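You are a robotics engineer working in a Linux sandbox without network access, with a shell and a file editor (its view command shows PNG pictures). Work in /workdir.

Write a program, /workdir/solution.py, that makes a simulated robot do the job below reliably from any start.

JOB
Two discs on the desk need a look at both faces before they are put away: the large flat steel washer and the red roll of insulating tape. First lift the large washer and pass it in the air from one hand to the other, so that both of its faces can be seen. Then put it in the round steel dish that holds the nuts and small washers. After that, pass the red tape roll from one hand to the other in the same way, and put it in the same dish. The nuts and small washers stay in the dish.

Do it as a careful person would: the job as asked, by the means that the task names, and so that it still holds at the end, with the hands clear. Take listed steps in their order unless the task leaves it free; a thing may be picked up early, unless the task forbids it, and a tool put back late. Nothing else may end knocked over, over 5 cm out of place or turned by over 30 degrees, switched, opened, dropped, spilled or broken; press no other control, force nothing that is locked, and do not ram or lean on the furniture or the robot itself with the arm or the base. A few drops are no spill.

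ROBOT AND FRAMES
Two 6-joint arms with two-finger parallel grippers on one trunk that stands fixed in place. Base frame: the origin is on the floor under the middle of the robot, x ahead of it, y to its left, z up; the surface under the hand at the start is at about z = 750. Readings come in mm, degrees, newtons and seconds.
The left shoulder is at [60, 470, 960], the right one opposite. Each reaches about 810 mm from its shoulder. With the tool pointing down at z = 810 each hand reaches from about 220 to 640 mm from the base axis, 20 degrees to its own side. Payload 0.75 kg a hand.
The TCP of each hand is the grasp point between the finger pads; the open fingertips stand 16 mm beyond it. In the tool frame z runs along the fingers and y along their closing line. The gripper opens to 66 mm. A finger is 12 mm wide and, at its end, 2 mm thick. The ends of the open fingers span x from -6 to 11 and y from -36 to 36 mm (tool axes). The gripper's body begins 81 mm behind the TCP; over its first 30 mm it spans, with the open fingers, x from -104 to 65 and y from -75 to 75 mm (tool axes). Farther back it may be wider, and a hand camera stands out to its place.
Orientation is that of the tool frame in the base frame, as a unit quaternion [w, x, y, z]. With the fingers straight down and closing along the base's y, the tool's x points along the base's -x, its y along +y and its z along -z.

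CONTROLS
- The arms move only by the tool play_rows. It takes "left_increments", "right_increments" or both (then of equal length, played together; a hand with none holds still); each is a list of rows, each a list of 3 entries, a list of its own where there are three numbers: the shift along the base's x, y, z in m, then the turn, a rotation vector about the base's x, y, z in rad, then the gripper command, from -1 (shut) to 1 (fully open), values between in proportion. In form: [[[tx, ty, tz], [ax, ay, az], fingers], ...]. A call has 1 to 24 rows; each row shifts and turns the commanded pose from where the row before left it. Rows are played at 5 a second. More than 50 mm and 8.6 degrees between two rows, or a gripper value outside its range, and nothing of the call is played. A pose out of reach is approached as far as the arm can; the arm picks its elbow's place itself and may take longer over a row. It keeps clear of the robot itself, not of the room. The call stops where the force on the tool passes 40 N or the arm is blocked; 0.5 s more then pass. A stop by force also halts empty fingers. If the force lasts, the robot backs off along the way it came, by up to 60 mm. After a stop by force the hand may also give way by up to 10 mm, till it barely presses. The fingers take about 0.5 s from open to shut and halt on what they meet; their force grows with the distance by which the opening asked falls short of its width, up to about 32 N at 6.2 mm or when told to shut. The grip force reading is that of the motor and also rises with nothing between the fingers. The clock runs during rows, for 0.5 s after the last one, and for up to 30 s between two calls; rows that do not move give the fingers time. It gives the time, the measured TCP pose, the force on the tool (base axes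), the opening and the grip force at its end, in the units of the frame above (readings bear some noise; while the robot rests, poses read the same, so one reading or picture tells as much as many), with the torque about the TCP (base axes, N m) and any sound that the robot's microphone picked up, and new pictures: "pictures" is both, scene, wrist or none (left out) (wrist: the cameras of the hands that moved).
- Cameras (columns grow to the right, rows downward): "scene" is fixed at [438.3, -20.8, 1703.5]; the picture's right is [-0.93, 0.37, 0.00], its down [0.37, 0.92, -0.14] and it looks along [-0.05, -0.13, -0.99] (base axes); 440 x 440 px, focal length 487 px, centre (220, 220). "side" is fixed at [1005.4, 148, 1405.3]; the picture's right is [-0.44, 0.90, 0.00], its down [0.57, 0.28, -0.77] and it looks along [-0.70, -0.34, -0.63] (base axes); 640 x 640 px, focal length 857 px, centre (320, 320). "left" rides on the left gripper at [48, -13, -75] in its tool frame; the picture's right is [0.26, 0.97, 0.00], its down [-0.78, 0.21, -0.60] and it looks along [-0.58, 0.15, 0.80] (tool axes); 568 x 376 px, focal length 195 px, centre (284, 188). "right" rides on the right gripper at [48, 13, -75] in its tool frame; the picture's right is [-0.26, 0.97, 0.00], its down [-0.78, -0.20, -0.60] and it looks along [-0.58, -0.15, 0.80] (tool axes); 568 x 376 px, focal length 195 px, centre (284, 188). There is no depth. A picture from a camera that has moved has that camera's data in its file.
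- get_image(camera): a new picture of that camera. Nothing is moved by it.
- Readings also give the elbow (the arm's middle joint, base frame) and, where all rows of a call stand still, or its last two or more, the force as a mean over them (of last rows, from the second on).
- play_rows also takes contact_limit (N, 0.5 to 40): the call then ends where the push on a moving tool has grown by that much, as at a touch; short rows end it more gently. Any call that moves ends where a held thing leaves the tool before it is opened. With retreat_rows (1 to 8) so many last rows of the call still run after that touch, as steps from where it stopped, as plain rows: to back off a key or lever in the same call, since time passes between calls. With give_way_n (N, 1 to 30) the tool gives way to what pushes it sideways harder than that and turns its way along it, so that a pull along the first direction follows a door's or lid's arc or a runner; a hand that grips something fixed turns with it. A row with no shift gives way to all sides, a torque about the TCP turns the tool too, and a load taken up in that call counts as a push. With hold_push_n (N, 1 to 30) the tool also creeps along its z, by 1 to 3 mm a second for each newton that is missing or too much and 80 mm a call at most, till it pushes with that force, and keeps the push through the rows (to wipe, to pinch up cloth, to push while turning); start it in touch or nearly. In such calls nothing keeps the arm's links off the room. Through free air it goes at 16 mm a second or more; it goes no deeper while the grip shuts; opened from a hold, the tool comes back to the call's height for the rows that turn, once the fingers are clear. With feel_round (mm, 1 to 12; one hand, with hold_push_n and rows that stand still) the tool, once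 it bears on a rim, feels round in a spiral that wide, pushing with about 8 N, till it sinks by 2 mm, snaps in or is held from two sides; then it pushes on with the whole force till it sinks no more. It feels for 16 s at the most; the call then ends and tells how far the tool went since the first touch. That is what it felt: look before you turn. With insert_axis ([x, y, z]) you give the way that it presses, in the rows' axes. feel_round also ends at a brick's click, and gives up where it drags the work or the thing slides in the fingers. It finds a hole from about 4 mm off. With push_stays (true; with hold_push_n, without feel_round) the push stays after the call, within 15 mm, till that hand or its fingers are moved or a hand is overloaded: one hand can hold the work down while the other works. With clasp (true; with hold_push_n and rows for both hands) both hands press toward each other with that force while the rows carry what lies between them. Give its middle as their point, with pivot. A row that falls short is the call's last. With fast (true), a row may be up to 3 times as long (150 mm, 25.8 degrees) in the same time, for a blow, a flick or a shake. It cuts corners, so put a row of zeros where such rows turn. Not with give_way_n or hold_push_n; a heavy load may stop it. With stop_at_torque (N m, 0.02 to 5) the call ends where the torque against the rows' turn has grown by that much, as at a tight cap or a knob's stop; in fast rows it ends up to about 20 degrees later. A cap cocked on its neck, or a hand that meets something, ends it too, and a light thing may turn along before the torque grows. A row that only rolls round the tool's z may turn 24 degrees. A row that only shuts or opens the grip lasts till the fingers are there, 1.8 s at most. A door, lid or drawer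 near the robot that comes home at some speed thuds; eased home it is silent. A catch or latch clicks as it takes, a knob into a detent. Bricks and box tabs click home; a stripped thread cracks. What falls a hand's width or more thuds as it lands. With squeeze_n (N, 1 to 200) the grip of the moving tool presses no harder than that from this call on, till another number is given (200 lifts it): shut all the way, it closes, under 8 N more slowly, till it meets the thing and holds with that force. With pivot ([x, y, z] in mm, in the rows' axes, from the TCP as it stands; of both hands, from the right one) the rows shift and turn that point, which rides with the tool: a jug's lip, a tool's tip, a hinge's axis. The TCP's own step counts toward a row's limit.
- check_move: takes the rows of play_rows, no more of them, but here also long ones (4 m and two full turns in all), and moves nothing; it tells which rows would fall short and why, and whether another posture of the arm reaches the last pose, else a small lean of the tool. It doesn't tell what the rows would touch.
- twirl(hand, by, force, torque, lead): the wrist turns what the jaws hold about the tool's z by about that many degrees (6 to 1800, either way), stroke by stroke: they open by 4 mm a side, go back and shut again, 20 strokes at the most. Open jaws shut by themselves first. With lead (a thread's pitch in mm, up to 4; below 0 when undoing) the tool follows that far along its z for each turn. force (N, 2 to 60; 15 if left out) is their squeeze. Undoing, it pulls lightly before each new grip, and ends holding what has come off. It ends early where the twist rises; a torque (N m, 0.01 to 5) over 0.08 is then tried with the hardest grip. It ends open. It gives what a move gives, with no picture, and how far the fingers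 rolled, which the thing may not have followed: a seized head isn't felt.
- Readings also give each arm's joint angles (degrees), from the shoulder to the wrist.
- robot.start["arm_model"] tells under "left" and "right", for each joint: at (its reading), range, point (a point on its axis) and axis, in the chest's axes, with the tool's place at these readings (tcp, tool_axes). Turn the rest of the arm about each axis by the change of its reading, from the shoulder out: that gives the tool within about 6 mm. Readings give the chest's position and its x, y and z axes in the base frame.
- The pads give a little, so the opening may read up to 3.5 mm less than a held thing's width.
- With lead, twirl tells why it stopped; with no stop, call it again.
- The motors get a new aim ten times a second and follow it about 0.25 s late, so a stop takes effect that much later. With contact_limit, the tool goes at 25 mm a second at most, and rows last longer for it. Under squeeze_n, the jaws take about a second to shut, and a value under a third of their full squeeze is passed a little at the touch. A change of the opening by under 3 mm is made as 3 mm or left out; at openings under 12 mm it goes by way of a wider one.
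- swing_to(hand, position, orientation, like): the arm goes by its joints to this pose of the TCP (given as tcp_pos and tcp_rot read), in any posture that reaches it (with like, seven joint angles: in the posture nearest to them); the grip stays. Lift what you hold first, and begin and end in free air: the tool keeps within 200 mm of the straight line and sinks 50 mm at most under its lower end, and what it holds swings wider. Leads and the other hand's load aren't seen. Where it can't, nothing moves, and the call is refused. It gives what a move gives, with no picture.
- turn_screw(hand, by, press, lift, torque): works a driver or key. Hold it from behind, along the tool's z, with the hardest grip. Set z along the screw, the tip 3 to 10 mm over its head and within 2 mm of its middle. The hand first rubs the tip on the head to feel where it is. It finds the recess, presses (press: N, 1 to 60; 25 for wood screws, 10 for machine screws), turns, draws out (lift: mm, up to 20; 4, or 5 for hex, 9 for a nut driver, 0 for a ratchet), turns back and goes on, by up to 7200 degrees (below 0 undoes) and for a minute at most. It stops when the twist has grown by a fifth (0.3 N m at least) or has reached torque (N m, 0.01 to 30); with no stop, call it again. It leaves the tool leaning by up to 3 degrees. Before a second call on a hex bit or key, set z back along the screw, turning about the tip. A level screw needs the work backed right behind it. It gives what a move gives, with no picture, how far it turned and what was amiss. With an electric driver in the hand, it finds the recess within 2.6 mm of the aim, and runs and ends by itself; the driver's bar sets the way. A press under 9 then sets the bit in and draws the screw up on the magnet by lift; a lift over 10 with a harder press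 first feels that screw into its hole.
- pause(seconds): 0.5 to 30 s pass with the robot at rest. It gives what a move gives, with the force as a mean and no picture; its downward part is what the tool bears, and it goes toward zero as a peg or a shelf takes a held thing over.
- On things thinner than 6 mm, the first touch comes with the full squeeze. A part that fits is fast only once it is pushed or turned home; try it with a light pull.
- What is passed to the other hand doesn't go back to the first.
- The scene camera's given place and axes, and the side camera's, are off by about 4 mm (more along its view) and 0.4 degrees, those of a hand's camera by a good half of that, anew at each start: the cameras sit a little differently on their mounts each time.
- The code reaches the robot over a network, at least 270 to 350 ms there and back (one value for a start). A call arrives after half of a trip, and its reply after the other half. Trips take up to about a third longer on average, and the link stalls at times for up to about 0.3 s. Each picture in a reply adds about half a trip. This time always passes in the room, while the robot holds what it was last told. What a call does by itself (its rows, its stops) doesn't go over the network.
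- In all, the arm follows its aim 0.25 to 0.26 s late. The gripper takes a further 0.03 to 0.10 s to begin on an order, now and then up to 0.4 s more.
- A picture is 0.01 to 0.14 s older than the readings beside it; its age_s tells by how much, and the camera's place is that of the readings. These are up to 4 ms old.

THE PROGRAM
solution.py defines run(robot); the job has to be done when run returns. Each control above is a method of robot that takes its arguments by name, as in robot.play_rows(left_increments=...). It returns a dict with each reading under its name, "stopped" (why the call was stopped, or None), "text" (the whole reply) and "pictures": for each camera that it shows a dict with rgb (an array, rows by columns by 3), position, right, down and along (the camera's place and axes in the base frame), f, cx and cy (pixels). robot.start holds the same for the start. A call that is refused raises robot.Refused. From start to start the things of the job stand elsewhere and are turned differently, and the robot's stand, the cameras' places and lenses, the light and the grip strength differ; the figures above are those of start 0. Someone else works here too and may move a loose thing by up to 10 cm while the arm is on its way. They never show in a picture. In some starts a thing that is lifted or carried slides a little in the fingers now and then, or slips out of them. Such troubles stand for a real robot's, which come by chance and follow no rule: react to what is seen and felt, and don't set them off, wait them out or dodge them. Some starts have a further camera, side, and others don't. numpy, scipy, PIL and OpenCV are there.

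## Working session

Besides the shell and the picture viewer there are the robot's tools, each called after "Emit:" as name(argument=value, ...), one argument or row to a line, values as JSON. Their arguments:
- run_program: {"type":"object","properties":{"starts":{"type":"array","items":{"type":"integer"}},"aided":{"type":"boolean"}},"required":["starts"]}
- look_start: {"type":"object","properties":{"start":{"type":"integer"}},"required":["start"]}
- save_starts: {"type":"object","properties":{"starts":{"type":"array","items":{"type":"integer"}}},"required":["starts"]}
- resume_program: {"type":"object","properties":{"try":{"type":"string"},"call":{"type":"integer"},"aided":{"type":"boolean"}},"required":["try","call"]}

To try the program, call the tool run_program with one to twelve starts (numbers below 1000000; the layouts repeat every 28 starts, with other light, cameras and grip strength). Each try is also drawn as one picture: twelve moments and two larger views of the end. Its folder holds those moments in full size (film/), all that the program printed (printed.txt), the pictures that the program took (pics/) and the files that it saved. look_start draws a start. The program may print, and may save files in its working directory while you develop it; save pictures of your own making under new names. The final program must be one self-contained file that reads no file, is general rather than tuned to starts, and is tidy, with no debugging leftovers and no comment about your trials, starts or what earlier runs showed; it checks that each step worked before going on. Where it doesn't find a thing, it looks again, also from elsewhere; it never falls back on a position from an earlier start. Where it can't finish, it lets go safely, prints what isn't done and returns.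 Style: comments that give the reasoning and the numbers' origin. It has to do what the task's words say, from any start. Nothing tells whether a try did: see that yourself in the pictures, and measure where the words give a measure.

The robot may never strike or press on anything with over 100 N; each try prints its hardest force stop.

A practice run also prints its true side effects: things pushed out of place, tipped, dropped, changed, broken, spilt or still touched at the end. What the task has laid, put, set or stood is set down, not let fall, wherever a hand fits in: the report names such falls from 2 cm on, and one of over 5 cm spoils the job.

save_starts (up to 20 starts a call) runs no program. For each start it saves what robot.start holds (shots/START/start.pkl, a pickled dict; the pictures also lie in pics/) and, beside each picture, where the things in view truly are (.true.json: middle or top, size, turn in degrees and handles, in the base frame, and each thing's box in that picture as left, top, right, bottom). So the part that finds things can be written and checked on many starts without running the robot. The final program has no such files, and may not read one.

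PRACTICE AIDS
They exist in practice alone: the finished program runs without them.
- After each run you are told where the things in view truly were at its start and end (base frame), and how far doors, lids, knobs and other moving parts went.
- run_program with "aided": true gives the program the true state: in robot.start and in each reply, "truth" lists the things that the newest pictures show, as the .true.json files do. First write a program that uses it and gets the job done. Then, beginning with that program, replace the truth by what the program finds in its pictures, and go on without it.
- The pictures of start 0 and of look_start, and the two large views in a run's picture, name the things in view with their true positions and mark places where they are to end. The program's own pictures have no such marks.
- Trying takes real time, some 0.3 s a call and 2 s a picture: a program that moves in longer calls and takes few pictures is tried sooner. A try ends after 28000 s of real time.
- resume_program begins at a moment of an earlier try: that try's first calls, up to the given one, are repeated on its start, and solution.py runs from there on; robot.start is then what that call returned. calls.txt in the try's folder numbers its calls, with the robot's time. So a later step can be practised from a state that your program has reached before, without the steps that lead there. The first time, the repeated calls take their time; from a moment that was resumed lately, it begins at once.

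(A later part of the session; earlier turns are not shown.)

```bash
cd /workdir && cat src/00_head.py src/10_geom.py src/20_vis.py src/25_hand.py
```

```text
"""Pass the large washer, then the red tape roll, from hand to hand and put each in the dish.

For each disc:
  1. The fixed cameras find it and the dish. The hand that reaches the dish best
     will take it over; if the other one can't reach the disc, it is slid nearer first.
  2. The giver grips the ring's wall, one finger in the hole, and lifts it.
  3. It holds the disc out on edge, so that each hand's camera sees one face, and the
     taker grips the opposite wall before the giver lets go.
  4. The taker brings it low over the rim, sets it down on the nuts and looks at it there.

The arms' readings are off by millimetres and degrees, so every close move is aimed by the
hand's own camera, which measures the thing relative to the fingertips. After any trouble
(a slip, a moved thing, a stop) the hands draw back and the desk is looked at anew.
"""
from collections import namedtuple
from itertools import product

import cv2
import numpy as np
from scipy.ndimage import map_coordinates
from scipy.optimize import least_squares
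from scipy.spatial.transform import Rotation

# ---------------------------------------------------------------- the things
# Lengths are in mm and angles in degrees throughout.
DESK = 750.0
UP = np.array([0.0, 0.0, 1.0])

Disc = namedtuple("Disc", "name outer hole thick")      # two radii and the thickness
WASHER = Disc("large washer", 33.5, 15.5, 4.0)
TAPE = Disc("red tape roll", 31.0, 16.8, 19.0)
DISH = Disc("steel dish", 74.0, 0.0, 42.0)
CHAMFER = 0.6           # of the washer's edges
CORE = 20.6             # outer radius of the tape's card core
DISH_DEPTH = 28.0       # from its rim to its floor
DISH_FLOOR = 55.0       # the floor's radius


# ------------------------------------------------------------------ geometry
def unit(v):
    v = np.asarray(v, float)
    return v / np.linalg.norm(v)


def turn(axis, degrees):
    return Rotation.from_rotvec(unit(axis) * np.radians(degrees)).as_matrix()


def rotvec(matrix):
    return Rotation.from_matrix(matrix).as_rotvec()


def angle(a, b):
    return np.degrees(np.arccos(np.clip(unit(a) @ unit(b), -1, 1)))


def least_turn(a, b):
    """The smallest rotation that takes direction a to direction b."""
    axis = np.cross(a, b)
    return turn(axis, angle(a, b)) if np.linalg.norm(axis) > 1e-9 else np.eye(3)


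def plane_axes(normal):
    """Two unit vectors in the plane; for a level one, the base's x and y."""
    u = unit(np.cross([0.0, 1.0, 0.0] if abs(normal[1]) < 0.9 else UP, normal))
    return u, np.cross(normal, u)


def circle(centre, normal, radius, count):
    """Points on a circle, and the outward direction at each."""
    u, v = plane_axes(normal)
    t = np.linspace(0, 2 * np.pi, count, endpoint=False)[:, None]
    out = np.cos(t) * u + np.sin(t) * v
    return centre + radius * out, out


def hull(disc, centre, normal, margin=0.0):
    """Points round both faces of a disc; centre and normal are those of one face."""
    face = circle(centre, normal, disc.outer + margin, 24)[0]
    return np.vstack([face, face - disc.thick * normal])


X, Y, Z = np.eye(3)
DOWN = np.diag([-1.0, 1.0, -1.0])   # the tool's axes with the fingers straight down


# ------------------------------------------------------------------- pictures
class View:
    """One picture with its pinhole camera, in the base's or a tool's frame."""

    def __init__(self, picture, position=None, axes=None):
        self.position = np.array(picture["position"] if position is None else position, float)
        self.axes = (np.column_stack([picture[k] for k in ("right", "down", "along")])
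                     if axes is None else axes)
        self.f = picture["f"]
        self.centre = np.array([picture["cx"], picture["cy"]])
        # A slight blur evens out the grain. Colour shares don't depend on the
        # exposure; the 20 added keeps them quiet in the black parts.
        self.rgb = cv2.GaussianBlur(picture["rgb"].astype(np.float32), (0, 0), 0.7)
        r, g, b = self.rgb.transpose(2, 0, 1)
        total = r + g + b + 20
        self.light = np.log(total)
        self.warm = (r - b) / total     # wood about 0.25, steel about 0
        self.red = (r - g) / total      # tape about 0.35, wood about 0.12
        # Shares shift a blurred edge toward its darker side; this one doesn't.
        self.red_edge = (r - 1.35 * g) / cv2.GaussianBlur(total, (0, 0), 6)
        self.free = np.ones(r.shape, np.float32)    # 0 where a finger hides the view

    def project(self, points):
        c = (np.asarray(points) - self.position) @ self.axes
        return self.centre + self.f * c[..., :2] / np.maximum(c[..., 2:], 1e-3)

    def on_level(self, pixels, z):
        """Where the rays through these pixels meet a level plane."""
        rays = np.column_stack([(pixels - self.centre) / self.f, np.ones(len(pixels))]) @ self.axes.T
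        return self.position + rays * (z - self.position[2]) / rays[:, 2:]

    def sample(self, image, pixels, outside=np.nan):
        return map_coordinates(image, [pixels[..., 1] - 0.5, pixels[..., 0] - 0.5],
                               order=1, cval=outside)

    def shows(self, pixels):
        return self.sample(self.free, pixels, 0.0) > 0.99

    def covered(self, points):
        """The part of the picture that a convex thing covers."""
        outline = cv2.convexHull(np.round(self.project(points) - 0.5).astype(np.int32))
        return cv2.fillConvexPoly(np.zeros(self.free.shape, np.uint8), outline, 1)

    def hide(self, points):
        self.free[self.covered(points) > 0] = 0.0

    def without(self, points):
        """The picture with a convex thing painted over in the colours round it."""
        return cv2.inpaint(self.rgb.round().astype(np.uint8), self.covered(points), 3, cv2.INPAINT_TELEA)

    def flatten(self, image, points):
        """The image's values at points in space; NaN where they can't be seen."""
        pixels = self.project(points)
        return np.where(self.shows(pixels), self.sample(image, pixels), np.nan).astype(np.float32)


CELL = 2.0      # of a search grid; about one pixel of the scene camera


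def grid(centre, normal, half_u, half_v):
    u, v = plane_axes(normal)
    a = np.arange(-half_u, half_u + 1, CELL)[:, None, None]
    b = np.arange(-half_v, half_v + 1, CELL)[None, :, None]
    return centre + a * u + b * v


def sector_means(flat, r_from, r_to, sectors=12):
    """Around every cell, the mean in each sector of a band (NaN if mostly hidden)."""
    n = int(np.ceil(r_to / CELL))
    a, b = np.mgrid[-n:n + 1, -n:n + 1] * CELL
    band = (np.hypot(a, b) >= r_from) & (np.hypot(a, b) <= r_to)
    index = ((np.arctan2(b, a) / (2 * np.pi) + 0.5) * sectors).astype(int) % sectors
    seen, values = np.isfinite(flat).astype(np.float32), np.nan_to_num(flat)
    means = []
    for k in range(sectors):
        kernel = (band & (index == k)).astype(np.float32)
        kernel /= kernel.sum()
        share = cv2.filter2D(seen, -1, kernel, borderType=cv2.BORDER_CONSTANT)
        total = cv2.filter2D(values, -1, kernel, borderType=cv2.BORDER_CONSTANT)
        means.append(np.where(share > 0.6, total / np.maximum(share, 0.6), np.nan))
    return np.array(means)


def all_round(contrast, least=6):
    """Mean of the weaker half of the visible sectors: only a round thing scores."""
    count = np.isfinite(contrast).sum(0)
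    ordered = np.sort(np.nan_to_num(contrast, nan=9.0), axis=0)
    weak = np.arange(len(contrast))[:, None, None] < (count + 1) // 2
    return np.where(count >= least, (ordered * weak).sum(0) / np.maximum(weak.sum(0), 1), -1.0)


def search(view, thing, points, not_near=()):
    """Where on a grid of points the thing's upper face fits best, and how well."""
    if thing is WASHER:         # a grey band, with wood both inside and outside
        flat = view.flatten(view.warm, points)
        band = sector_means(flat, 19, 30)
        contrast = np.minimum(sector_means(flat, 37, 44) - band,
                              1.5 * (sector_means(flat, 0, 11, 1) - band))
    elif thing is TAPE:         # a red band; its red side may show outside the face
        flat = view.flatten(view.red, points)
        contrast = sector_means(flat, 22, 29) - np.fmax(
            sector_means(flat, 8, 16),
            0.25 * sector_means(flat, 33, 38) + 0.75 * sector_means(flat, 44, 50))
    else:                       # the dish: a grey disc on wood, perhaps with the tape in it
        flat = view.flatten(np.where(view.red > 0.18, 0, view.warm), points)
        inside = np.maximum(sector_means(flat, 58, 71), sector_means(flat, 15, 55))
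        contrast = sector_means(flat, 77, 88) - inside
    return best_cell(points, all_round(contrast), not_near)


def change(view, before, points):
    """How much a fixed camera's picture has changed at these points."""
    ratio = np.log((view.rgb + 7.0) / (before + 7.0))
    size = np.linalg.norm(ratio - np.median(ratio, axis=(0, 1)), axis=2)
    return np.nan_to_num(view.flatten(size, points))


def newcomer(view, before, points, not_near):
    """Where the change is greatest over a disc's width: this finds it however it has fallen.

    The pictures' grain stays under 0.08.
    """
    flat = np.clip(change(view, before, points) - 0.08, 0, 0.3)
    return best_cell(points, sector_means(flat, 0, 30, 1)[0], not_near)


def standing(view, before, disc, place):
    """The centre and axis of a disc on its edge near a place, or None.

    From above it is a bar that has changed more than the shadow on both its sides.
    """
    points = grid(np.array([*place[:2], DESK + disc.outer]), UP, 70, 70)
    flat = change(view, before, points)
    offsets = grid(np.zeros(3), UP, 40, 40)
    best, found = 0.05, None
    for yaw in range(0, 180, 5):
        axis = turn(Z, yaw) @ X
        across = offsets @ axis / (disc.thick / 2 + 2)
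        along = abs(offsets @ np.cross(UP, axis)) < disc.outer - 3
        bar, left, right = (cv2.filter2D(flat, -1, strip / strip.sum())[20:-20, 20:-20]
                            for strip in (along & (abs(across - k) < 1) for k in (0, -2, 2)))
        centre, score = best_cell(points[20:-20, 20:-20], bar - np.maximum(left, right), ())
        if score > best:
            best, found = score, (centre, axis)
    return found


def best_cell(points, score, not_near):
    for place in not_near:
        score[np.linalg.norm((points - place)[..., :2], axis=-1) < 30] = -1
    best = np.unravel_index(np.nanargmax(score), score.shape)
    return points[best], score[best]


# ------------------------------------------------------- the cameras on the hands
# A fingertip's outline in the tool frame, as the hand camera shows it: the two
# corners of its end, and the slopes of the two edges that run back from them.
TIP_Z = 16.0
TIP_CORNERS_X = (8.6, -1.6)
TIP_X = float(np.mean(TIP_CORNERS_X))
NEAR_EDGE, FAR_EDGE = np.array([0.22, 0.387, -1.0]), np.array([-0.343, 0.089, -1.0])


def finger_outline(side, opening, length):
    mirror = np.array([1.0, side, 1.0])
    near, far = (np.array([x, opening / 2, TIP_Z]) for x in TIP_CORNERS_X)
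    return np.array([near + length * NEAR_EDGE, near, far, far + length * FAR_EDGE]) * mirror


def outline_points(view, side, opening):
    """Pixels along a finger's outline, and the outward direction at each."""
    corners = view.project(finger_outline(side, opening, 22.0))
    share = np.linspace(0.15, 0.85, 10)[:, None]
    pixels, normals = [], []
    for a, b in zip(corners[:-1], corners[1:]):
        normal = unit([b[1] - a[1], a[0] - b[0]])
        normal *= np.sign(normal @ (a - corners.mean(0)))
        pixels.append(a + share * (b - a))
        normals.append(np.tile(normal, (len(share), 1)))
    return np.vstack(pixels), np.vstack(normals)


def find_mount(view, opening):
    """The camera's true place on the tool, from where it shows the open fingertips.

    A mount is off by about 2 mm, which would go straight into every aim.
    Returns None if the black fingers don't stand out from what is behind them.
    """
    given, bright = view.position.copy(), view.rgb[..., 0]
    shifts = np.stack(np.meshgrid(*[np.arange(-18, 19)] * 2), -1).reshape(-1, 1, 2)
    steps = np.arange(-3, 3.01, 0.25)
    edges = []
    for side in (-1, 1):
        pixels, normals = outline_points(view, side, opening)
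        rise = (view.sample(bright, pixels + shifts + 1.5 * normals)
                - view.sample(bright, pixels + shifts - 1.5 * normals))
        pixels = pixels + shifts[np.clip(rise, -30, 30).mean(1).argmax()]
        profile = view.sample(bright, pixels[:, None] + steps[:, None] * normals[:, None])
        weight = np.clip(np.gradient(profile, axis=1), 0, None) ** 4 + 1e-9
        edges.append(pixels + (weight @ steps / weight.sum(1))[:, None] * normals)

    def misses(offset):
        view.position = given + offset
        found = [outline_points(view, side, opening) for side in (-1, 1)]
        return np.concatenate([((e - p) * n).sum(1) for e, (p, n) in zip(edges, found)])

    fit = least_squares(misses, np.zeros(3), loss="cauchy", f_scale=0.5)
    view.position = given
    good = np.mean(abs(fit.fun) < 0.8) > 0.8 and np.linalg.norm(fit.x) < 10
    return given + fit.x if good else None


def hide_fingers(view, opening):
    height, width = view.free.shape
    for side in (-1, 1):
        outline = view.project(finger_outline(side, opening, 50.0))
        ends = [outline[k] + 400 * unit(outline[k] - outline[j]) for k, j in ((3, 2), (0, 1))]
        corner = [width / 2 + side * 2 * width, 3 * height]
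        polygon = np.vstack([outline, ends[0], corner, ends[1]])
        cv2.fillPoly(view.free, [np.round(polygon - 0.5).astype(np.int32)], 0.0)
    view.free = cv2.erode(view.free, np.ones((3, 3), np.uint8))


# ------------------------------------------------------------ the pose of a disc
# centre and normal are those of the face toward the camera; share is the part
# of the disc's outline, as far as it is in view, that the picture bears out.
Fit = namedtuple("Fit", "centre normal share count")
RAYS = 72       # points on each of the two circles


def wall_shows(view, disc, centre, normal):
    """For each point of the outer, then the inner circle: is the side wall in view?"""
    out = circle(centre, normal, 1.0, RAYS)[1]
    sideways = out @ (view.position - centre)
    return np.concatenate([sideways > disc.outer, sideways < disc.hole])


def edge_points(disc, centre, normal, walls):
    """The edges that a disc shows (edges x points x 3), and the way off its face."""
    if disc is DISH:    # only its rim
        points, away = circle(centre, normal, disc.outer, 2 * RAYS)
        return points[None], away
    out = circle(centre, normal, 1.0, RAYS)[1]
    away, outer = np.vstack([out, -out]), np.repeat([True, False], RAYS)
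    if disc is TAPE:    # where the red ends: the side wall is red too, the core is not
        edges = [(np.where(outer, disc.outer, CORE), np.where(outer & walls, disc.thick, 0.0))]
    else:               # the end of the flat face, and the outline beyond chamfer and wall
        radius = np.where(outer, disc.outer, disc.hole)
        edges = [(radius - np.where(outer, CHAMFER, -CHAMFER), np.zeros(2 * RAYS)),
                 (radius, np.where(walls, disc.thick - CHAMFER, CHAMFER))]
    return np.array([centre + r[:, None] * np.vstack([out, out]) - d[:, None] * normal
                     for r, d in edges]), away


def edge_pixels(view, disc, centre, normal, walls):
    points, away = edge_points(disc, centre, normal, walls)
    pixels = view.project(points)
    along = view.project(points[0] + np.cross(normal, away)) - pixels[0]
    across = along[:, ::-1] * [1, -1] / np.linalg.norm(along, axis=1, keepdims=True)
    across *= np.sign(((view.project(points[0] + away) - pixels[0]) * across).sum(1))[:, None]
    return pixels, across


def edge_strength(view, disc, pixels, across, span):
    """How clearly the face ends at these pixels; about 1 for a plain edge."""
    def step(image, half=span):
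        return (view.sample(image, pixels + half * across, 0.0)
                - view.sample(image, pixels - half * across, 0.0))
    if disc is TAPE:
        return np.maximum(-step(view.red_edge), 0) / 0.1 * np.clip(-step(view.red, 3.0) / 0.08, 0, 1)
    if disc is DISH:    # its polished rim is full of bright and dark lines, but all are grey
        return np.maximum(step(view.warm), 0) / 0.1
    # Steel is told from wood by its colour and from the other hand by its brightness.
    return np.hypot(step(view.light) / 0.3, step(view.warm) / 0.1)


def fit_disc(view, disc, centre, normal, lean):
    """Fit the disc's pose to its edges, from a guess good to a few pixels.

    lean is how many degrees the guessed normal may be off.
    """
    u, v = plane_axes(normal)
    state = np.array([*centre, 0.0, 0.0])

    def pose(x):
        return x[:3], unit(normal + np.radians(x[3]) * u + np.radians(x[4]) * v)

    for reach in (7.0, 5.0, 3.5, 2.5, 2.0):
        walls = wall_shows(view, disc, *pose(state))
        pixels, across = edge_pixels(view, disc, *pose(state), walls)
        middle = pixels.mean(0)
        steps = np.arange(-reach - 2, reach + 2.01, 0.25)
        line = middle[:, None] + steps[:, None] * across[:, None]
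        strength = edge_strength(view, disc, line, across[:, None], 1.0)
        peak = np.zeros(strength.shape, bool)
        peak[:, 1:-1] = (strength[:, 1:-1] > strength[:, :-2]) & (strength[:, 1:-1] >= strength[:, 2:])
        peak &= strength > np.maximum(0.4 * strength.max(1, keepdims=True), 0.25)
        peak &= view.shows(line + 1.5 * across[:, None]) & view.shows(line - 1.5 * across[:, None])
        # Each edge takes the nearest peak; a peak that two edges want goes to the nearer.
        expected = ((pixels - middle) * across).sum(2)
        gaps = np.where(peak, abs(steps - expected[..., None]), np.inf)
        found, gap = steps[gaps.argmin(2)], gaps.min(2)
        in_view = view.shows(middle + 2 * across) & view.shows(middle - 2 * across)
        used = in_view & (gap < reach) & ((found != found[::-1]) | (gap <= gap[::-1]))
        if used.any(0).sum() < 25:
            return Fit(*pose(state), 0.0, 0)

        def misses(x):
            model = view.project(edge_points(disc, *pose(x), walls)[0])
            return found - ((model - middle) * across).sum(2)

        state = least_squares(lambda x: np.concatenate([misses(x)[used], x[3:] / lean]),
                              state, loss="cauchy", f_scale=reach / 4, max_nfev=30).x
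    # The dish is about 1 mm out of round, which is up to two pixels.
    count = int((used & (abs(misses(state)) < (2.0 if disc is DISH else 1.0))).any(0).sum())
    return Fit(*pose(state), count / in_view.sum(), count)


def guesses(view, disc, centre, normal, spread):
    """The three places within spread of a guess at which the disc's edges fit best."""
    ray = unit(centre - view.position)
    two_pixels = 2.0 * np.linalg.norm(centre - view.position) / view.f
    side = np.arange(-spread, spread + 0.01, two_pixels)
    u, v = plane_axes(normal)
    lateral = (side[:, None, None] * u + side[None, :, None] * v).reshape(-1, 3)
    places, scores = [], []
    for depth in np.arange(-2, 3) * min(spread / 2.5, 7.0):
        middle = centre + depth * ray
        walls = wall_shows(view, disc, middle, normal)
        across = edge_pixels(view, disc, middle, normal, walls)[1][::2]
        points = edge_points(disc, middle, normal, walls)[0].mean(0)[::2]
        pixels = view.project(points + lateral[:, None])
        seen = view.shows(pixels + 2 * across) & view.shows(pixels - 2 * across)
        strength = np.minimum(edge_strength(view, disc, pixels, across, 1.8), 1.0) * seen
        places.append(middle + lateral)
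        scores.append(strength.sum(1) / (seen.sum(1) + 15))
    places, scores = np.vstack(places), np.concatenate(scores)
    for _ in range(3):
        place = places[scores.argmax()]
        yield place
        scores[np.linalg.norm(np.cross(places - place, ray), axis=1) < 5] = -1


def locate(view, disc, centre, normal, spread, lean=4.0):
    """The disc's pose if it is within about spread of the guess, else None."""
    best = None
    for place in guesses(view, disc, centre, normal, spread):
        fit = fit_disc(view, disc, place, normal, lean)
        if fit.share > 0.62 and fit.count > 40 and angle(fit.normal, normal) < 3 * lean + 3:
            if best is None or fit.share > best.share:
                best = fit
            if fit.share > 0.9:
                break
    return best


def locate_fallen(views, disc, place):
    """The pose of a disc near a place, at any tilt up to about 70 degrees, or None.

    One view can't tell a tilt from its mirror image, so a second has to bear it out.
    """
    centre = np.array([*place[:2], DESK + disc.thick + 15])
    best = None
    for tilt, count in ((0, 1), (22, 6), (42, 10), (60, 12)):
        for k in range(count):
            first = locate(views[0], disc, centre, turn(Z, 360 * k / count) @ turn(X, tilt) @ UP, 30, 7.0)
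            second = first and locate(views[1], disc, first.centre, first.normal, 12, 2.5)
            if second and (best is None or first.share * second.share > best.share):
                best = Fit((first.centre + second.centre) / 2, unit(first.normal + second.normal),
                           first.share * second.share, first.count + second.count)
        if best and best.share > 0.9:
            break
    return best if best and best.share > 0.62 else None    # the other disc gives up to 0.55
```

```bash
cd /workdir && cat src/30_arm.py src/40_plan.py
```

```text
# ------------------------------------------------------------------- the arms
# Link lengths as robot.start["arm_model"] gives them; the left arm mirrors the right.
SIDE = {"left": -1.0, "right": 1.0}
OTHER = {"left": "right", "right": "left"}
UPPER_ARM, FOREARM, WRIST_TO_TCP = np.hypot(300.0, 60.0), 300.0, 199.8
ELBOW_BEND = np.degrees(np.arctan2(60.0, 300.0))
TOOL_AXES = np.array([[0, 0, 1.0], [0, 1.0, 0], [-1.0, 0, 0]])
FULL_OPENING = 66.0
# From shoulder to wrist. The links add up to 606, but near full stretch the
# joints' friction reads as 40 N at the tool, which stops every move.
REACH = 565.0
# Friction lets each joint trail its command by about this many degrees, either
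# way. At the shoulder that is 10 mm at the tool, so every move leads by it.
PLAY = np.array([0.1, 1.0, 0.5, 0.2, 0.25, 0.1])


class Trouble(Exception):
    """A step didn't work; the message says what was seen or felt."""


class NotSeen(Trouble):
    """A hand's camera doesn't show a thing where it was expected."""


def shoulder(hand):
    return np.array([60.0, -470.0 * SIDE[hand], 960.0])


def forward(hand, q):
    s = SIDE[hand]
    waist = turn(Z, s * q[0])
    elbow = shoulder(hand) + UPPER_ARM * waist @ turn(Y, q[1] + ELBOW_BEND) @ Z
    forearm = waist @ turn(Y, q[1] + q[2] - 90)
    axes = forearm @ turn(X, s * q[3]) @ turn(Y, q[4]) @ turn(X, s * q[5]) @ TOOL_AXES
    return elbow + FOREARM * forearm[:, 0] + WRIST_TO_TCP * axes[:, 2], axes


def inverse(hand, position, axes):
    """The six joint angles for a pose, with the elbow up and the wrist bent down."""
    s = SIDE[hand]
    wrist = position - WRIST_TO_TCP * axes[:, 2] - shoulder(hand)
    far = min(np.linalg.norm(wrist), UPPER_ARM + FOREARM - 0.1)
    rise = np.degrees(np.arccos((UPPER_ARM ** 2 + far ** 2 - FOREARM ** 2) / (2 * UPPER_ARM * far)))
    bend = np.degrees(np.arccos((far ** 2 - UPPER_ARM ** 2 - FOREARM ** 2) / (2 * UPPER_ARM * FOREARM)))
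    waist = np.degrees(np.arctan2(wrist[1], wrist[0]))
    q1, q2 = angle(wrist, Z) - rise - ELBOW_BEND, bend + ELBOW_BEND
    rest = (turn(Z, waist) @ turn(Y, q1 + q2 - 90)).T @ axes @ TOOL_AXES.T
    a, b, c = Rotation.from_matrix(rest).as_euler("XYX", degrees=True)
    return np.array([s * waist, q1, q2, s * a, b, s * c])


def pulled_in(hand, position, axes):
    """The position, drawn level toward the shoulder if it overstretches the arm."""
    wrist = position - WRIST_TO_TCP * axes[:, 2] - shoulder(hand)
    level = wrist * [1, 1, 0]
    excess = np.linalg.norm(level) - np.sqrt((REACH + 8) ** 2 - wrist[2] ** 2)
    return position - max(excess, 0.0) * unit(level)


def steps_between(start, end, step, degrees):
    return max(1, int(np.ceil(max(np.linalg.norm(end[0] - start[0]) / step,
                                  np.degrees(np.linalg.norm(rotvec(end[1] @ start[1].T))) / degrees))))


class Arm:
    """One arm: its readings, its moves and its camera."""

    def __init__(self, rig, hand):
        self.rig, self.hand = rig, hand
        self.lead = np.zeros(6)     # where each command stands within its joint's play
        self.opening = FULL_OPENING  # as last commanded
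        position, axes = self.pose
        camera = View(rig.reply["pictures"][hand])
        self.camera_axes = axes.T @ camera.axes
        self.mount = axes.T @ (camera.position - position)
        self.calibrated = False
        self.view()

    @property
    def pose(self):
        w, x, y, z = self.rig.reply[self.hand + "_tcp_rot"]
        return (np.array(self.rig.reply[self.hand + "_tcp_pos"], float),
                Rotation.from_quat([x, y, z, w]).as_matrix())

    @property
    def joints(self):
        return inverse(self.hand, *self.pose)

    @property
    def width(self):
        return self.rig.reply[self.hand + "_grip_width"]

    def holds(self, disc):
        """Are the fingers shut on the disc's wall? The pads give by up to 3.5 mm,
        and a flat pad stands some mm off the wall of the hole."""
        return self.opening == 0 and -4 < self.width - (disc.outer - disc.hole) < 6

    def line(self, position, axes, step=30.0):
        """Joint angles along the straight way to a pose."""
        start, start_axes = self.pose
        position = pulled_in(self.hand, position, axes)
        count = steps_between(self.pose, (position, axes), step, 6.0)
        swing = rotvec(axes @ start_axes.T)
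        poses = [(start + t * (position - start), Rotation.from_rotvec(t * swing).as_matrix() @ start_axes)
                 for t in np.linspace(0, 1, count + 1)[1:]]
        return [inverse(self.hand, pulled_in(self.hand, *pose), pose[1]) for pose in poses]

    def arc(self, position, axes):
        """Joint angles for a long way: all turn evenly, which keeps them within their
        ranges, except that the tool is kept from dipping on the way."""
        position = pulled_in(self.hand, position, axes)
        start, end = self.joints, inverse(self.hand, position, axes)
        count = max(steps_between(self.pose, (position, axes), 35.0, 6.0),
                    int(np.ceil(abs(end - start).max() / 7.0)))
        path = []
        for t in np.linspace(0, 1, count + 1)[1:]:
            place, turned = forward(self.hand, start + t * (end - start))
            place[2] = max(place[2], (1 - t) * self.pose[0][2] + t * position[2])
            path.append(inverse(self.hand, pulled_in(self.hand, place, turned), turned))
        return path

    def rows(self, path):
        """Rows that take the joints along a path, each led by its play."""
        before = self.joints
        aim = forward(self.hand, before + self.lead)
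        grip = 2 * self.opening / FULL_OPENING - 1
        rows = []
        for q in path:
            # A wish of a quarter degree takes up all of the play; noise takes up little.
            self.lead = np.clip(self.lead + 8 * PLAY * (q - before), -PLAY, PLAY)
            new = forward(self.hand, q + self.lead)
            parts = steps_between(aim, new, 48.0, 8.3)      # a row's limits
            rows += [[((new[0] - aim[0]) / (1000 * parts)).tolist(),
                      (rotvec(new[1] @ aim[1].T) / parts).tolist(), grip]] * parts
            before, aim = q, new
        return rows

    def still(self):
        return [[0.0, 0.0, 0.0], [0.0, 0.0, 0.0], 2 * self.opening / FULL_OPENING - 1]

    def move(self, position, axes, step=30.0, look=False, **options):
        self.rig.play({self: self.line(position, axes, step)}, look, **options)

    def shift(self, offset, step=30.0, look=False):
        position, axes = self.pose
        self.move(position + offset, axes, step, look)

    def travel(self, position, axes, look=False):
        self.rig.play({self: self.arc(position, axes)}, look)

    def press(self, force, seconds=1.2):
        """Creep along the fingers till they push with this force."""
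        self.rig.play({self: []}, True, still=round(5 * seconds), hold_push_n=force)

    def fingers(self, opening, look=False):
        self.opening = opening
        self.rig.play({self: []}, look, still=3)

    def view(self):
        """The hand camera's newest picture, in the tool's frame."""
        view = View(self.rig.picture(self.hand), self.mount, self.camera_axes)
        if not self.calibrated and self.width > 30 and self.opening > 30:
            mount = find_mount(view, self.width)
            if mount is not None:
                self.mount = view.position = mount
                self.calibrated = True
        hide_fingers(view, self.width)
        return view

    def view_in_base(self):
        view, (position, axes) = self.view(), self.pose
        view.position, view.axes = position + axes @ view.position, axes @ view.axes
        return view


class Rig:
    """The robot, with its newest readings."""

    def __init__(self, robot):
        self.robot, self.reply = robot, robot.start
        self.arms = {hand: Arm(self, hand) for hand in SIDE}

    def play(self, paths, look=False, still=1, **options):
        """Play the arms' paths together; the still rows let the soft joints come to rest."""
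        rows = {arm: arm.rows(path) for arm, path in paths.items()}
        count = max(len(r) for r in rows.values()) + still
        rows = {arm: r + [arm.still()] * (count - len(r)) for arm, r in rows.items()}
        for first in range(0, count, 24):
            call = {arm.hand + "_increments": r[first:first + 24] for arm, r in rows.items()}
            if look and first + 24 >= count:
                call["pictures"] = "wrist"
            try:
                self.reply = self.robot.play_rows(**call, **options)
            except self.robot.Refused as refusal:
                raise Trouble(f"a move was refused: {refusal}") from refusal
            if self.reply["stopped"]:
                for arm in paths:
                    arm.lead = np.zeros(6)
                raise Trouble(self.reply["stopped"])

    def picture(self, camera):
        """A picture taken since the last move."""
        pictures = self.reply.setdefault("pictures", {})
        if camera not in pictures:
            pictures[camera] = self.robot.get_image(camera=camera)["pictures"][camera]
        return pictures[camera]


# ------------------------------------------------------------------- planning
# Both discs are held by the ring's wall, one finger in the hole: the washer is
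# wider than the gripper opens, and the far wall stays free for the other hand.
# A grip's side (+1 or -1) tells which way along the tool's y the disc's centre lies.
TIP = np.array([TIP_X, 0.0, TIP_Z])     # between the fingers' ends, in the tool frame
OPENING = 35.0          # leaves 8 mm or more on either side of a wall
FREE_DEPTH = {WASHER: 7.0, TAPE: 11.0}  # of the fingertips, for a disc that isn't on the desk
LEANS = np.array([turn(Y, -degrees) for degrees in range(61)])
# Leaning the tool outward adds reach. At these leans the hand camera still
# clears the desk by 35 mm, and the fingers clear the dish's rim.
PICK_LEAN, DISH_LEAN = 30, 38
MOST_LEAN = PICK_LEAN + 6   # at the desk, with the readings' error
# Leaning fingers meet the thin washer with one corner only, so it wants a more upright hand.
GOOD_LEAN = {WASHER: 12, TAPE: PICK_LEAN}
# Boxes round the hand in the tool frame: fingertips, fingers, camera, body.
HAND = np.array([[[-10, -30, -10], [14, 30, 16]], [[-30, -55, -81], [30, 55, -10]],
                 [[25, -38, -81], [70, 38, -58]], [[-104, -75, -200], [65, 75, -81]]], float)
# Obstacles are rows of x, y, z and the room wanted round that point. It covers the
# errors of hand and camera, and is larger for things that might be tall and tip over.
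ROOM_KNOWN, ROOM_CLUTTER = 15.0, 35.0
BESIDE_DISH = 130.0     # from its centre: its radius, a disc's, and 20 mm for the errors

Stance = namedtuple("Stance", "axes side lean cost")     # axes: of the tool before it leans
Way = namedtuple("Way", "stance end cost")


def mid_wall(disc):
    return (disc.outer + disc.hole) / 2


def grip_point(disc, side, depth):
    """The centre of a disc's face in the tool frame, with the fingertips that far past it."""
    return TIP + side * mid_wall(disc) * Y - depth * Z


def upright(hand, point, yaw=0.0):
    """The tool pointing down, its closing line across the arm, then turned by yaw."""
    way = point - shoulder(hand)
    return turn(Z, np.degrees(np.arctan2(way[1], way[0])) + yaw) @ DOWN


def parking(hand):
    """A place for the TCP that is out of the fixed cameras' view of the desk's middle."""
    return np.array([330.0, -540.0 * SIDE[hand], 1020.0])


def beyond_reach(hand, tip, axes):
    """For each lean: by how much the wrist is too far out, with the fingertips at a point."""
    wrists = tip - LEANS @ (TIP + WRIST_TO_TCP * Z) @ axes.T
    return np.maximum(np.linalg.norm(wrists - shoulder(hand), axis=1) - REACH, 0)


def lean_for(hand, tip, axes):
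    """By how many degrees the tool leans outward for its fingertips to reach a point.

    A degree gains 3.7 mm in line with the arm and nothing across it; the tool leans
    only while it gains 1 mm or more.
    """
    return int(np.argmin(np.arange(len(LEANS)) + beyond_reach(hand, tip, axes)))


def least_lean(hand, point):
    return lean_for(hand, point, upright(hand, point))


def missing_room(obstacles, tip, axes):
    local = ((obstacles[:, :3] - tip) @ axes + TIP)[:, None]
    outside = np.maximum(np.maximum(HAND[:, 0] - local, local - HAND[:, 1]), 0)
    return (obstacles[:, 3:] - np.linalg.norm(outside, axis=2)).max(initial=0.0)


def rate_stance(hand, disc, centre, axes, side, obstacles):
    """A stance with its cost: 1 for a degree of lean, 2 for a mm of missing room."""
    tip = centre - side * mid_wall(disc) * axes[:, 1] - disc.thick * UP
    lean = lean_for(hand, tip, axes)
    # Camera and readings may put the disc 20 mm farther out; 10 degrees more must cover that.
    farther = tip + 20 * unit((tip - shoulder(hand)) * [1, 1, 0])
    short = beyond_reach(hand, farther, axes)[:lean + 11].min()
    cost = lean + 2 * missing_room(obstacles, tip, axes @ LEANS[lean])
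    return Stance(axes, side, lean, cost + 10 * max(lean - PICK_LEAN, 0) + 5 * short)


def best_stance(hand, disc, centre, obstacles, to_pass):
    """How best to turn the hand to a disc that lies on the desk.

    For the pass the hand tips toward the other one. With the disc on the side that then
    goes down, the ring hangs on the finger in its hole; the thin washer needs that most.
    """
    def cost(stance):
        hangs = stance.side == -SIDE[hand] or not to_pass
        return stance.cost + (0 if hangs else 40 if disc is WASHER else 10)

    return min((rate_stance(hand, disc, centre, upright(hand, centre, yaw), side, obstacles)
                for yaw in sorted(range(-90, 91, 15), key=abs) for side in (1, -1)), key=cost)


def best_way(hand, disc, centre, obstacles, least_x):
    """The straight way on which this hand best slides a disc toward the other one.

    The finger in the hole leads and the ring trails, so the way runs along the
    closing line. It keeps beyond least_x, clear of the desk's edge.
    """
    def gap(place):
        return np.linalg.norm(obstacles[:, :2] - place[:2], axis=1).min(initial=999) - disc.outer

    ways = []
    for yaw in range(-90, 91, 6):
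        axes = upright(hand, centre, yaw)
        for side in (1, -1):
            stance = rate_stance(hand, disc, centre, axes, side, obstacles)
            worst = stance.cost
            for length in range(10, 330, 10):
                end = centre - side * length * axes[:, 1]
                worst = max(worst, rate_stance(hand, disc, end, axes, side, obstacles).cost)
                if (worst > stance.cost + 25 or end[0] < min(least_x, centre[0])
                        or gap(end) < min(gap(centre), ROOM_KNOWN)):
                    break
                # What is left beyond the other hand's upright reach: 4 mm are a degree of lean.
                beyond = max(np.linalg.norm((end - shoulder(OTHER[hand]))[:2]) - REACH, 0) / 4
                left = beyond + 3 * max(beyond - GOOD_LEAN[disc] / 2, 0)
                if length >= 30:
                    ways.append(Way(stance, end, left + length / 8 + worst))
    return min(ways, key=lambda way: way.cost, default=None)


def ground(points, places):
    """The height of what is under each point: the desk, the dish's bowl or a disc."""
    height = np.full(len(points), DESK)
    for thing, centre in places.items():
        far = np.linalg.norm(points[:, :2] - centre[:2], axis=1)
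        hollow = np.interp(far, [DISH_FLOOR - 3, DISH.outer - 8], [DISH_DEPTH, 0]) if thing is DISH else 0
        height = np.where(far < thing.outer + 4, np.maximum(height, centre[2] - hollow), height)
    return height


def free_stance(hand, disc, fit, places, bystanders, missed):
    """How best to grip a disc that lies tilted or on other things: (cost, axes, side).

    The closing line stays in the disc's plane, and the tool may lean about that line.
    missed holds the directions, from the disc's centre, of walls that have been tried in vain.
    """
    fingers = np.vstack([finger_outline(side, OPENING + 4, length)[[0, 3]]
                         for side in (-1, 1) for length in range(0, 61, 6)])
    fronts = np.array([[x, y, high[2]] for low, high in HAND[2:]
                       for x in np.linspace(low[0], high[0], 9) for y in np.linspace(low[1], high[1], 7)])
    options = []
    for yaw, side, lean in product(range(-90, 91, 15), (1, -1), range(-35, 46, 5)):
        axes = least_turn(UP, fit.normal) @ upright(hand, fit.centre, yaw) @ turn(Y, -lean)
        position = fit.centre - axes @ grip_point(disc, side, FREE_DEPTH[disc])
        far = np.linalg.norm(position - WRIST_TO_TCP * axes[:, 2] - shoulder(hand))
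        tilt = angle(axes[:, 2], -UP)
        # Fingertips may just touch; the camera and the body keep 12 mm off.
        sunk = [max((ground(p, places) - p[:, 2]).max() + room, 0)
                for p, room in ((position + fingers @ axes.T, 4), (position + fronts @ axes.T, 12))]
        cost = (max(lean, -2 * lean) / 3 + tilt / 3 + 3 * max(tilt - 45, 0) + abs(yaw) / 15
                + 5 * max(far - REACH, 0) + 4 * sunk[0] + 3 * sunk[1]
                + 2 * missing_room(bystanders, position + axes @ TIP, axes)
                + 8 * (side == SIDE[hand])
                + 25 * sum(angle(wall, -side * axes[:, 1]) < 25 for wall in missed))
        options.append((cost, axes, side))
    return min(options, key=lambda option: option[0])


def topple_stance(hand, disc, centre, normal, edge, obstacles):
    """How to push over a standing disc, from the face with this normal: (cost, axes)."""
    axes = np.column_stack([normal, np.cross(normal, UP), -UP])
    end, landing = centre - 25 * normal, centre - (disc.outer + disc.thick / 2) * normal
    lean = lean_for(hand, end, axes)
    yaw = angle(normal, upright(hand, centre)[:, 0])    # the last joint ends at 175
    gap = np.linalg.norm((obstacles[:, :3] - landing)[:, :2], axis=1).min() - disc.outer
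    cost = (lean + 5 * beyond_reach(hand, end, axes)[lean] + yaw / 10 + 10 * max(yaw - 140, 0)
            + 3 * missing_room(obstacles, centre + 45 * normal, axes @ LEANS[lean])
            + 2 * max(20 - gap, 0) + 5 * max(edge + 25 - landing[0], 0))
    return cost, axes @ LEANS[lean]


def free_place(hands, disc, edge, obstacles):
    """A bare place for a disc on the desk that all these hands reach well."""
    def cost(place):
        gap = np.linalg.norm((obstacles[:, :3] - place)[:, :2], axis=1).min(initial=999)
        return (2 * max(disc.outer + ROOM_CLUTTER - gap, 0) + (edge + 170 - place[0]) / 10
                + sum(rate_stance(hand, disc, place, upright(hand, place), -SIDE[hand], obstacles).cost
                      for hand in hands))

    return min((np.array([edge + x, y, DESK + disc.thick])
                for x in range(70, 171, 25) for y in range(-350, 351, 25)), key=cost)


def over_dish(dish, start, end):
    """By how much a straight way comes too near the dish.

    A disc that slips out of the fingers must not fall into it from a height.
    """
    way = np.linspace(start, end, 20) - dish
    return max(BESIDE_DISH - np.linalg.norm(way[:, :2], axis=1).min(), 0)


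def pass_spot(start, dish, edge, obstacles):
    """Where a disc changes hands: near the middle between the shoulders, high enough for the
    hands' bodies to clear a bottle, and over bare desk well in from the edge, should it slip."""
    def cost(spot):
        gap = np.linalg.norm(obstacles[:, :2] - spot[:2], axis=1).min()
        inward = spot[0] - edge
        return (2 * max(70 - gap, 0) + 1.5 * over_dish(dish, start, spot) + max(200 - inward, 0)
                + max(110 - inward, 0) + abs(spot[0] - 400) / 2 + abs(spot[1]) / 2)

    return min((np.array([x, y, DESK + 235]) for x in range(340, 481, 10) for y in range(-80, 81, 10)),
               key=cost)


def dish_gate(start, dish, edge, obstacles, pose_at):
    """The place beside the dish at which a disc comes down, from start.

    pose_at(place) gives the tool's pose with the disc there.
    """
    def cost(gate):
        position, axes = pose_at(gate)
        gap = np.linalg.norm(obstacles[:, :2] - gate[:2], axis=1).min()
        room = max(missing_room(obstacles, position + axes @ TIP + t * (dish - gate), axes)
                   for t in (0.0, 0.3, 0.6))
        return (np.linalg.norm((gate - start)[:2]) / 4 + 2 * over_dish(dish, start, gate) + 5 * room
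                + max(50 - gap, 0) + max(edge + 110 - gate[0], 0) + angle(axes[:, 2], -UP))

    return min(circle(dish, UP, BESIDE_DISH, 36)[0], key=cost)


def dish_spot(hand, dish, side):
    """Where over the dish the disc's centre goes, and the upright tool's axes there.

    On the floor a disc may lie 22 mm off the middle. A far dish is filled at its
    near side; sideways, the disc makes way for the outer finger.
    """
    axes = upright(hand, dish)
    beyond = np.linalg.norm((dish - shoulder(hand))[:2]) - REACH
    return dish + np.clip(beyond / 5, 0, 19) * axes[:, 0] + side * 11 * axes[:, 1], axes


def dish_lean(hand, dish):
    return least_lean(hand, dish_spot(hand, dish, 0)[0] - 20 * UP)


def choose_giver(centre, dish):
    """The hand that lifts a disc. The other one has to reach the dish, as the disc
    may not be passed back; a disc that is too far off is slid nearer instead."""
    def cost(hand):
        pick, place = least_lean(hand, centre), dish_lean(OTHER[hand], dish)
        return min(pick, PICK_LEAN + 10) + place / 2 + 10 * max(place - DISH_LEAN, 0)
    return min(SIDE, key=cost)


def desk_edge(view, inside):
    """The x of the desk's near edge: the first long line across, from an x on the desk."""
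    points = grid(np.array([inside - 150, 0.0, DESK]), UP, 120, 300)
    flat = np.array([view.flatten(view.light, points) / 0.3, view.flatten(view.warm, points) / 0.1])
    step = np.ma.masked_invalid(np.linalg.norm(flat[:, 3:] - flat[:, :-3], axis=0))
    # The edge gives 0.5 and more, the wood's grain 0.1.
    lines = points[3:, 0, 0][np.ma.median(step, axis=1).filled(0) > 0.33]
    return lines.max() if len(lines) else inside - 35


def clutter(view, known, edge):
    """Points that other things on the desk may take up, from the scene camera's picture.

    Any small patch counts that is dark and not wood-coloured; large ones are the robot.
    One picture gives no heights, so a patch counts at all up to 110 mm, a small bottle's.
    """
    for thing, centre in known.items():
        view.hide(hull(thing, centre, UP, 14.0))
    wood = view.warm > 0.1
    odd = ((view.warm < 0.4 * np.median(view.warm[wood]))
           & (view.light < np.median(view.light[wood]) - 0.2) & (view.free > 0))
    odd = cv2.morphologyEx(odd.astype(np.uint8), cv2.MORPH_OPEN, np.ones((2, 2), np.uint8))
    count, labels = cv2.connectedComponents(odd)
    points = [np.empty((0, 3))]
    for label in range(1, count):
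        pixels = np.argwhere(labels == label)[:, ::-1] + 0.5
        if len(pixels) < 1500 and view.on_level(pixels, DESK)[:, 0].max() > edge + 8:
            points += [view.on_level(pixels, DESK + height) for height in (20, 50, 80, 110)]
    return np.unique(np.round(np.vstack(points) / 10) * 10, axis=0)
```

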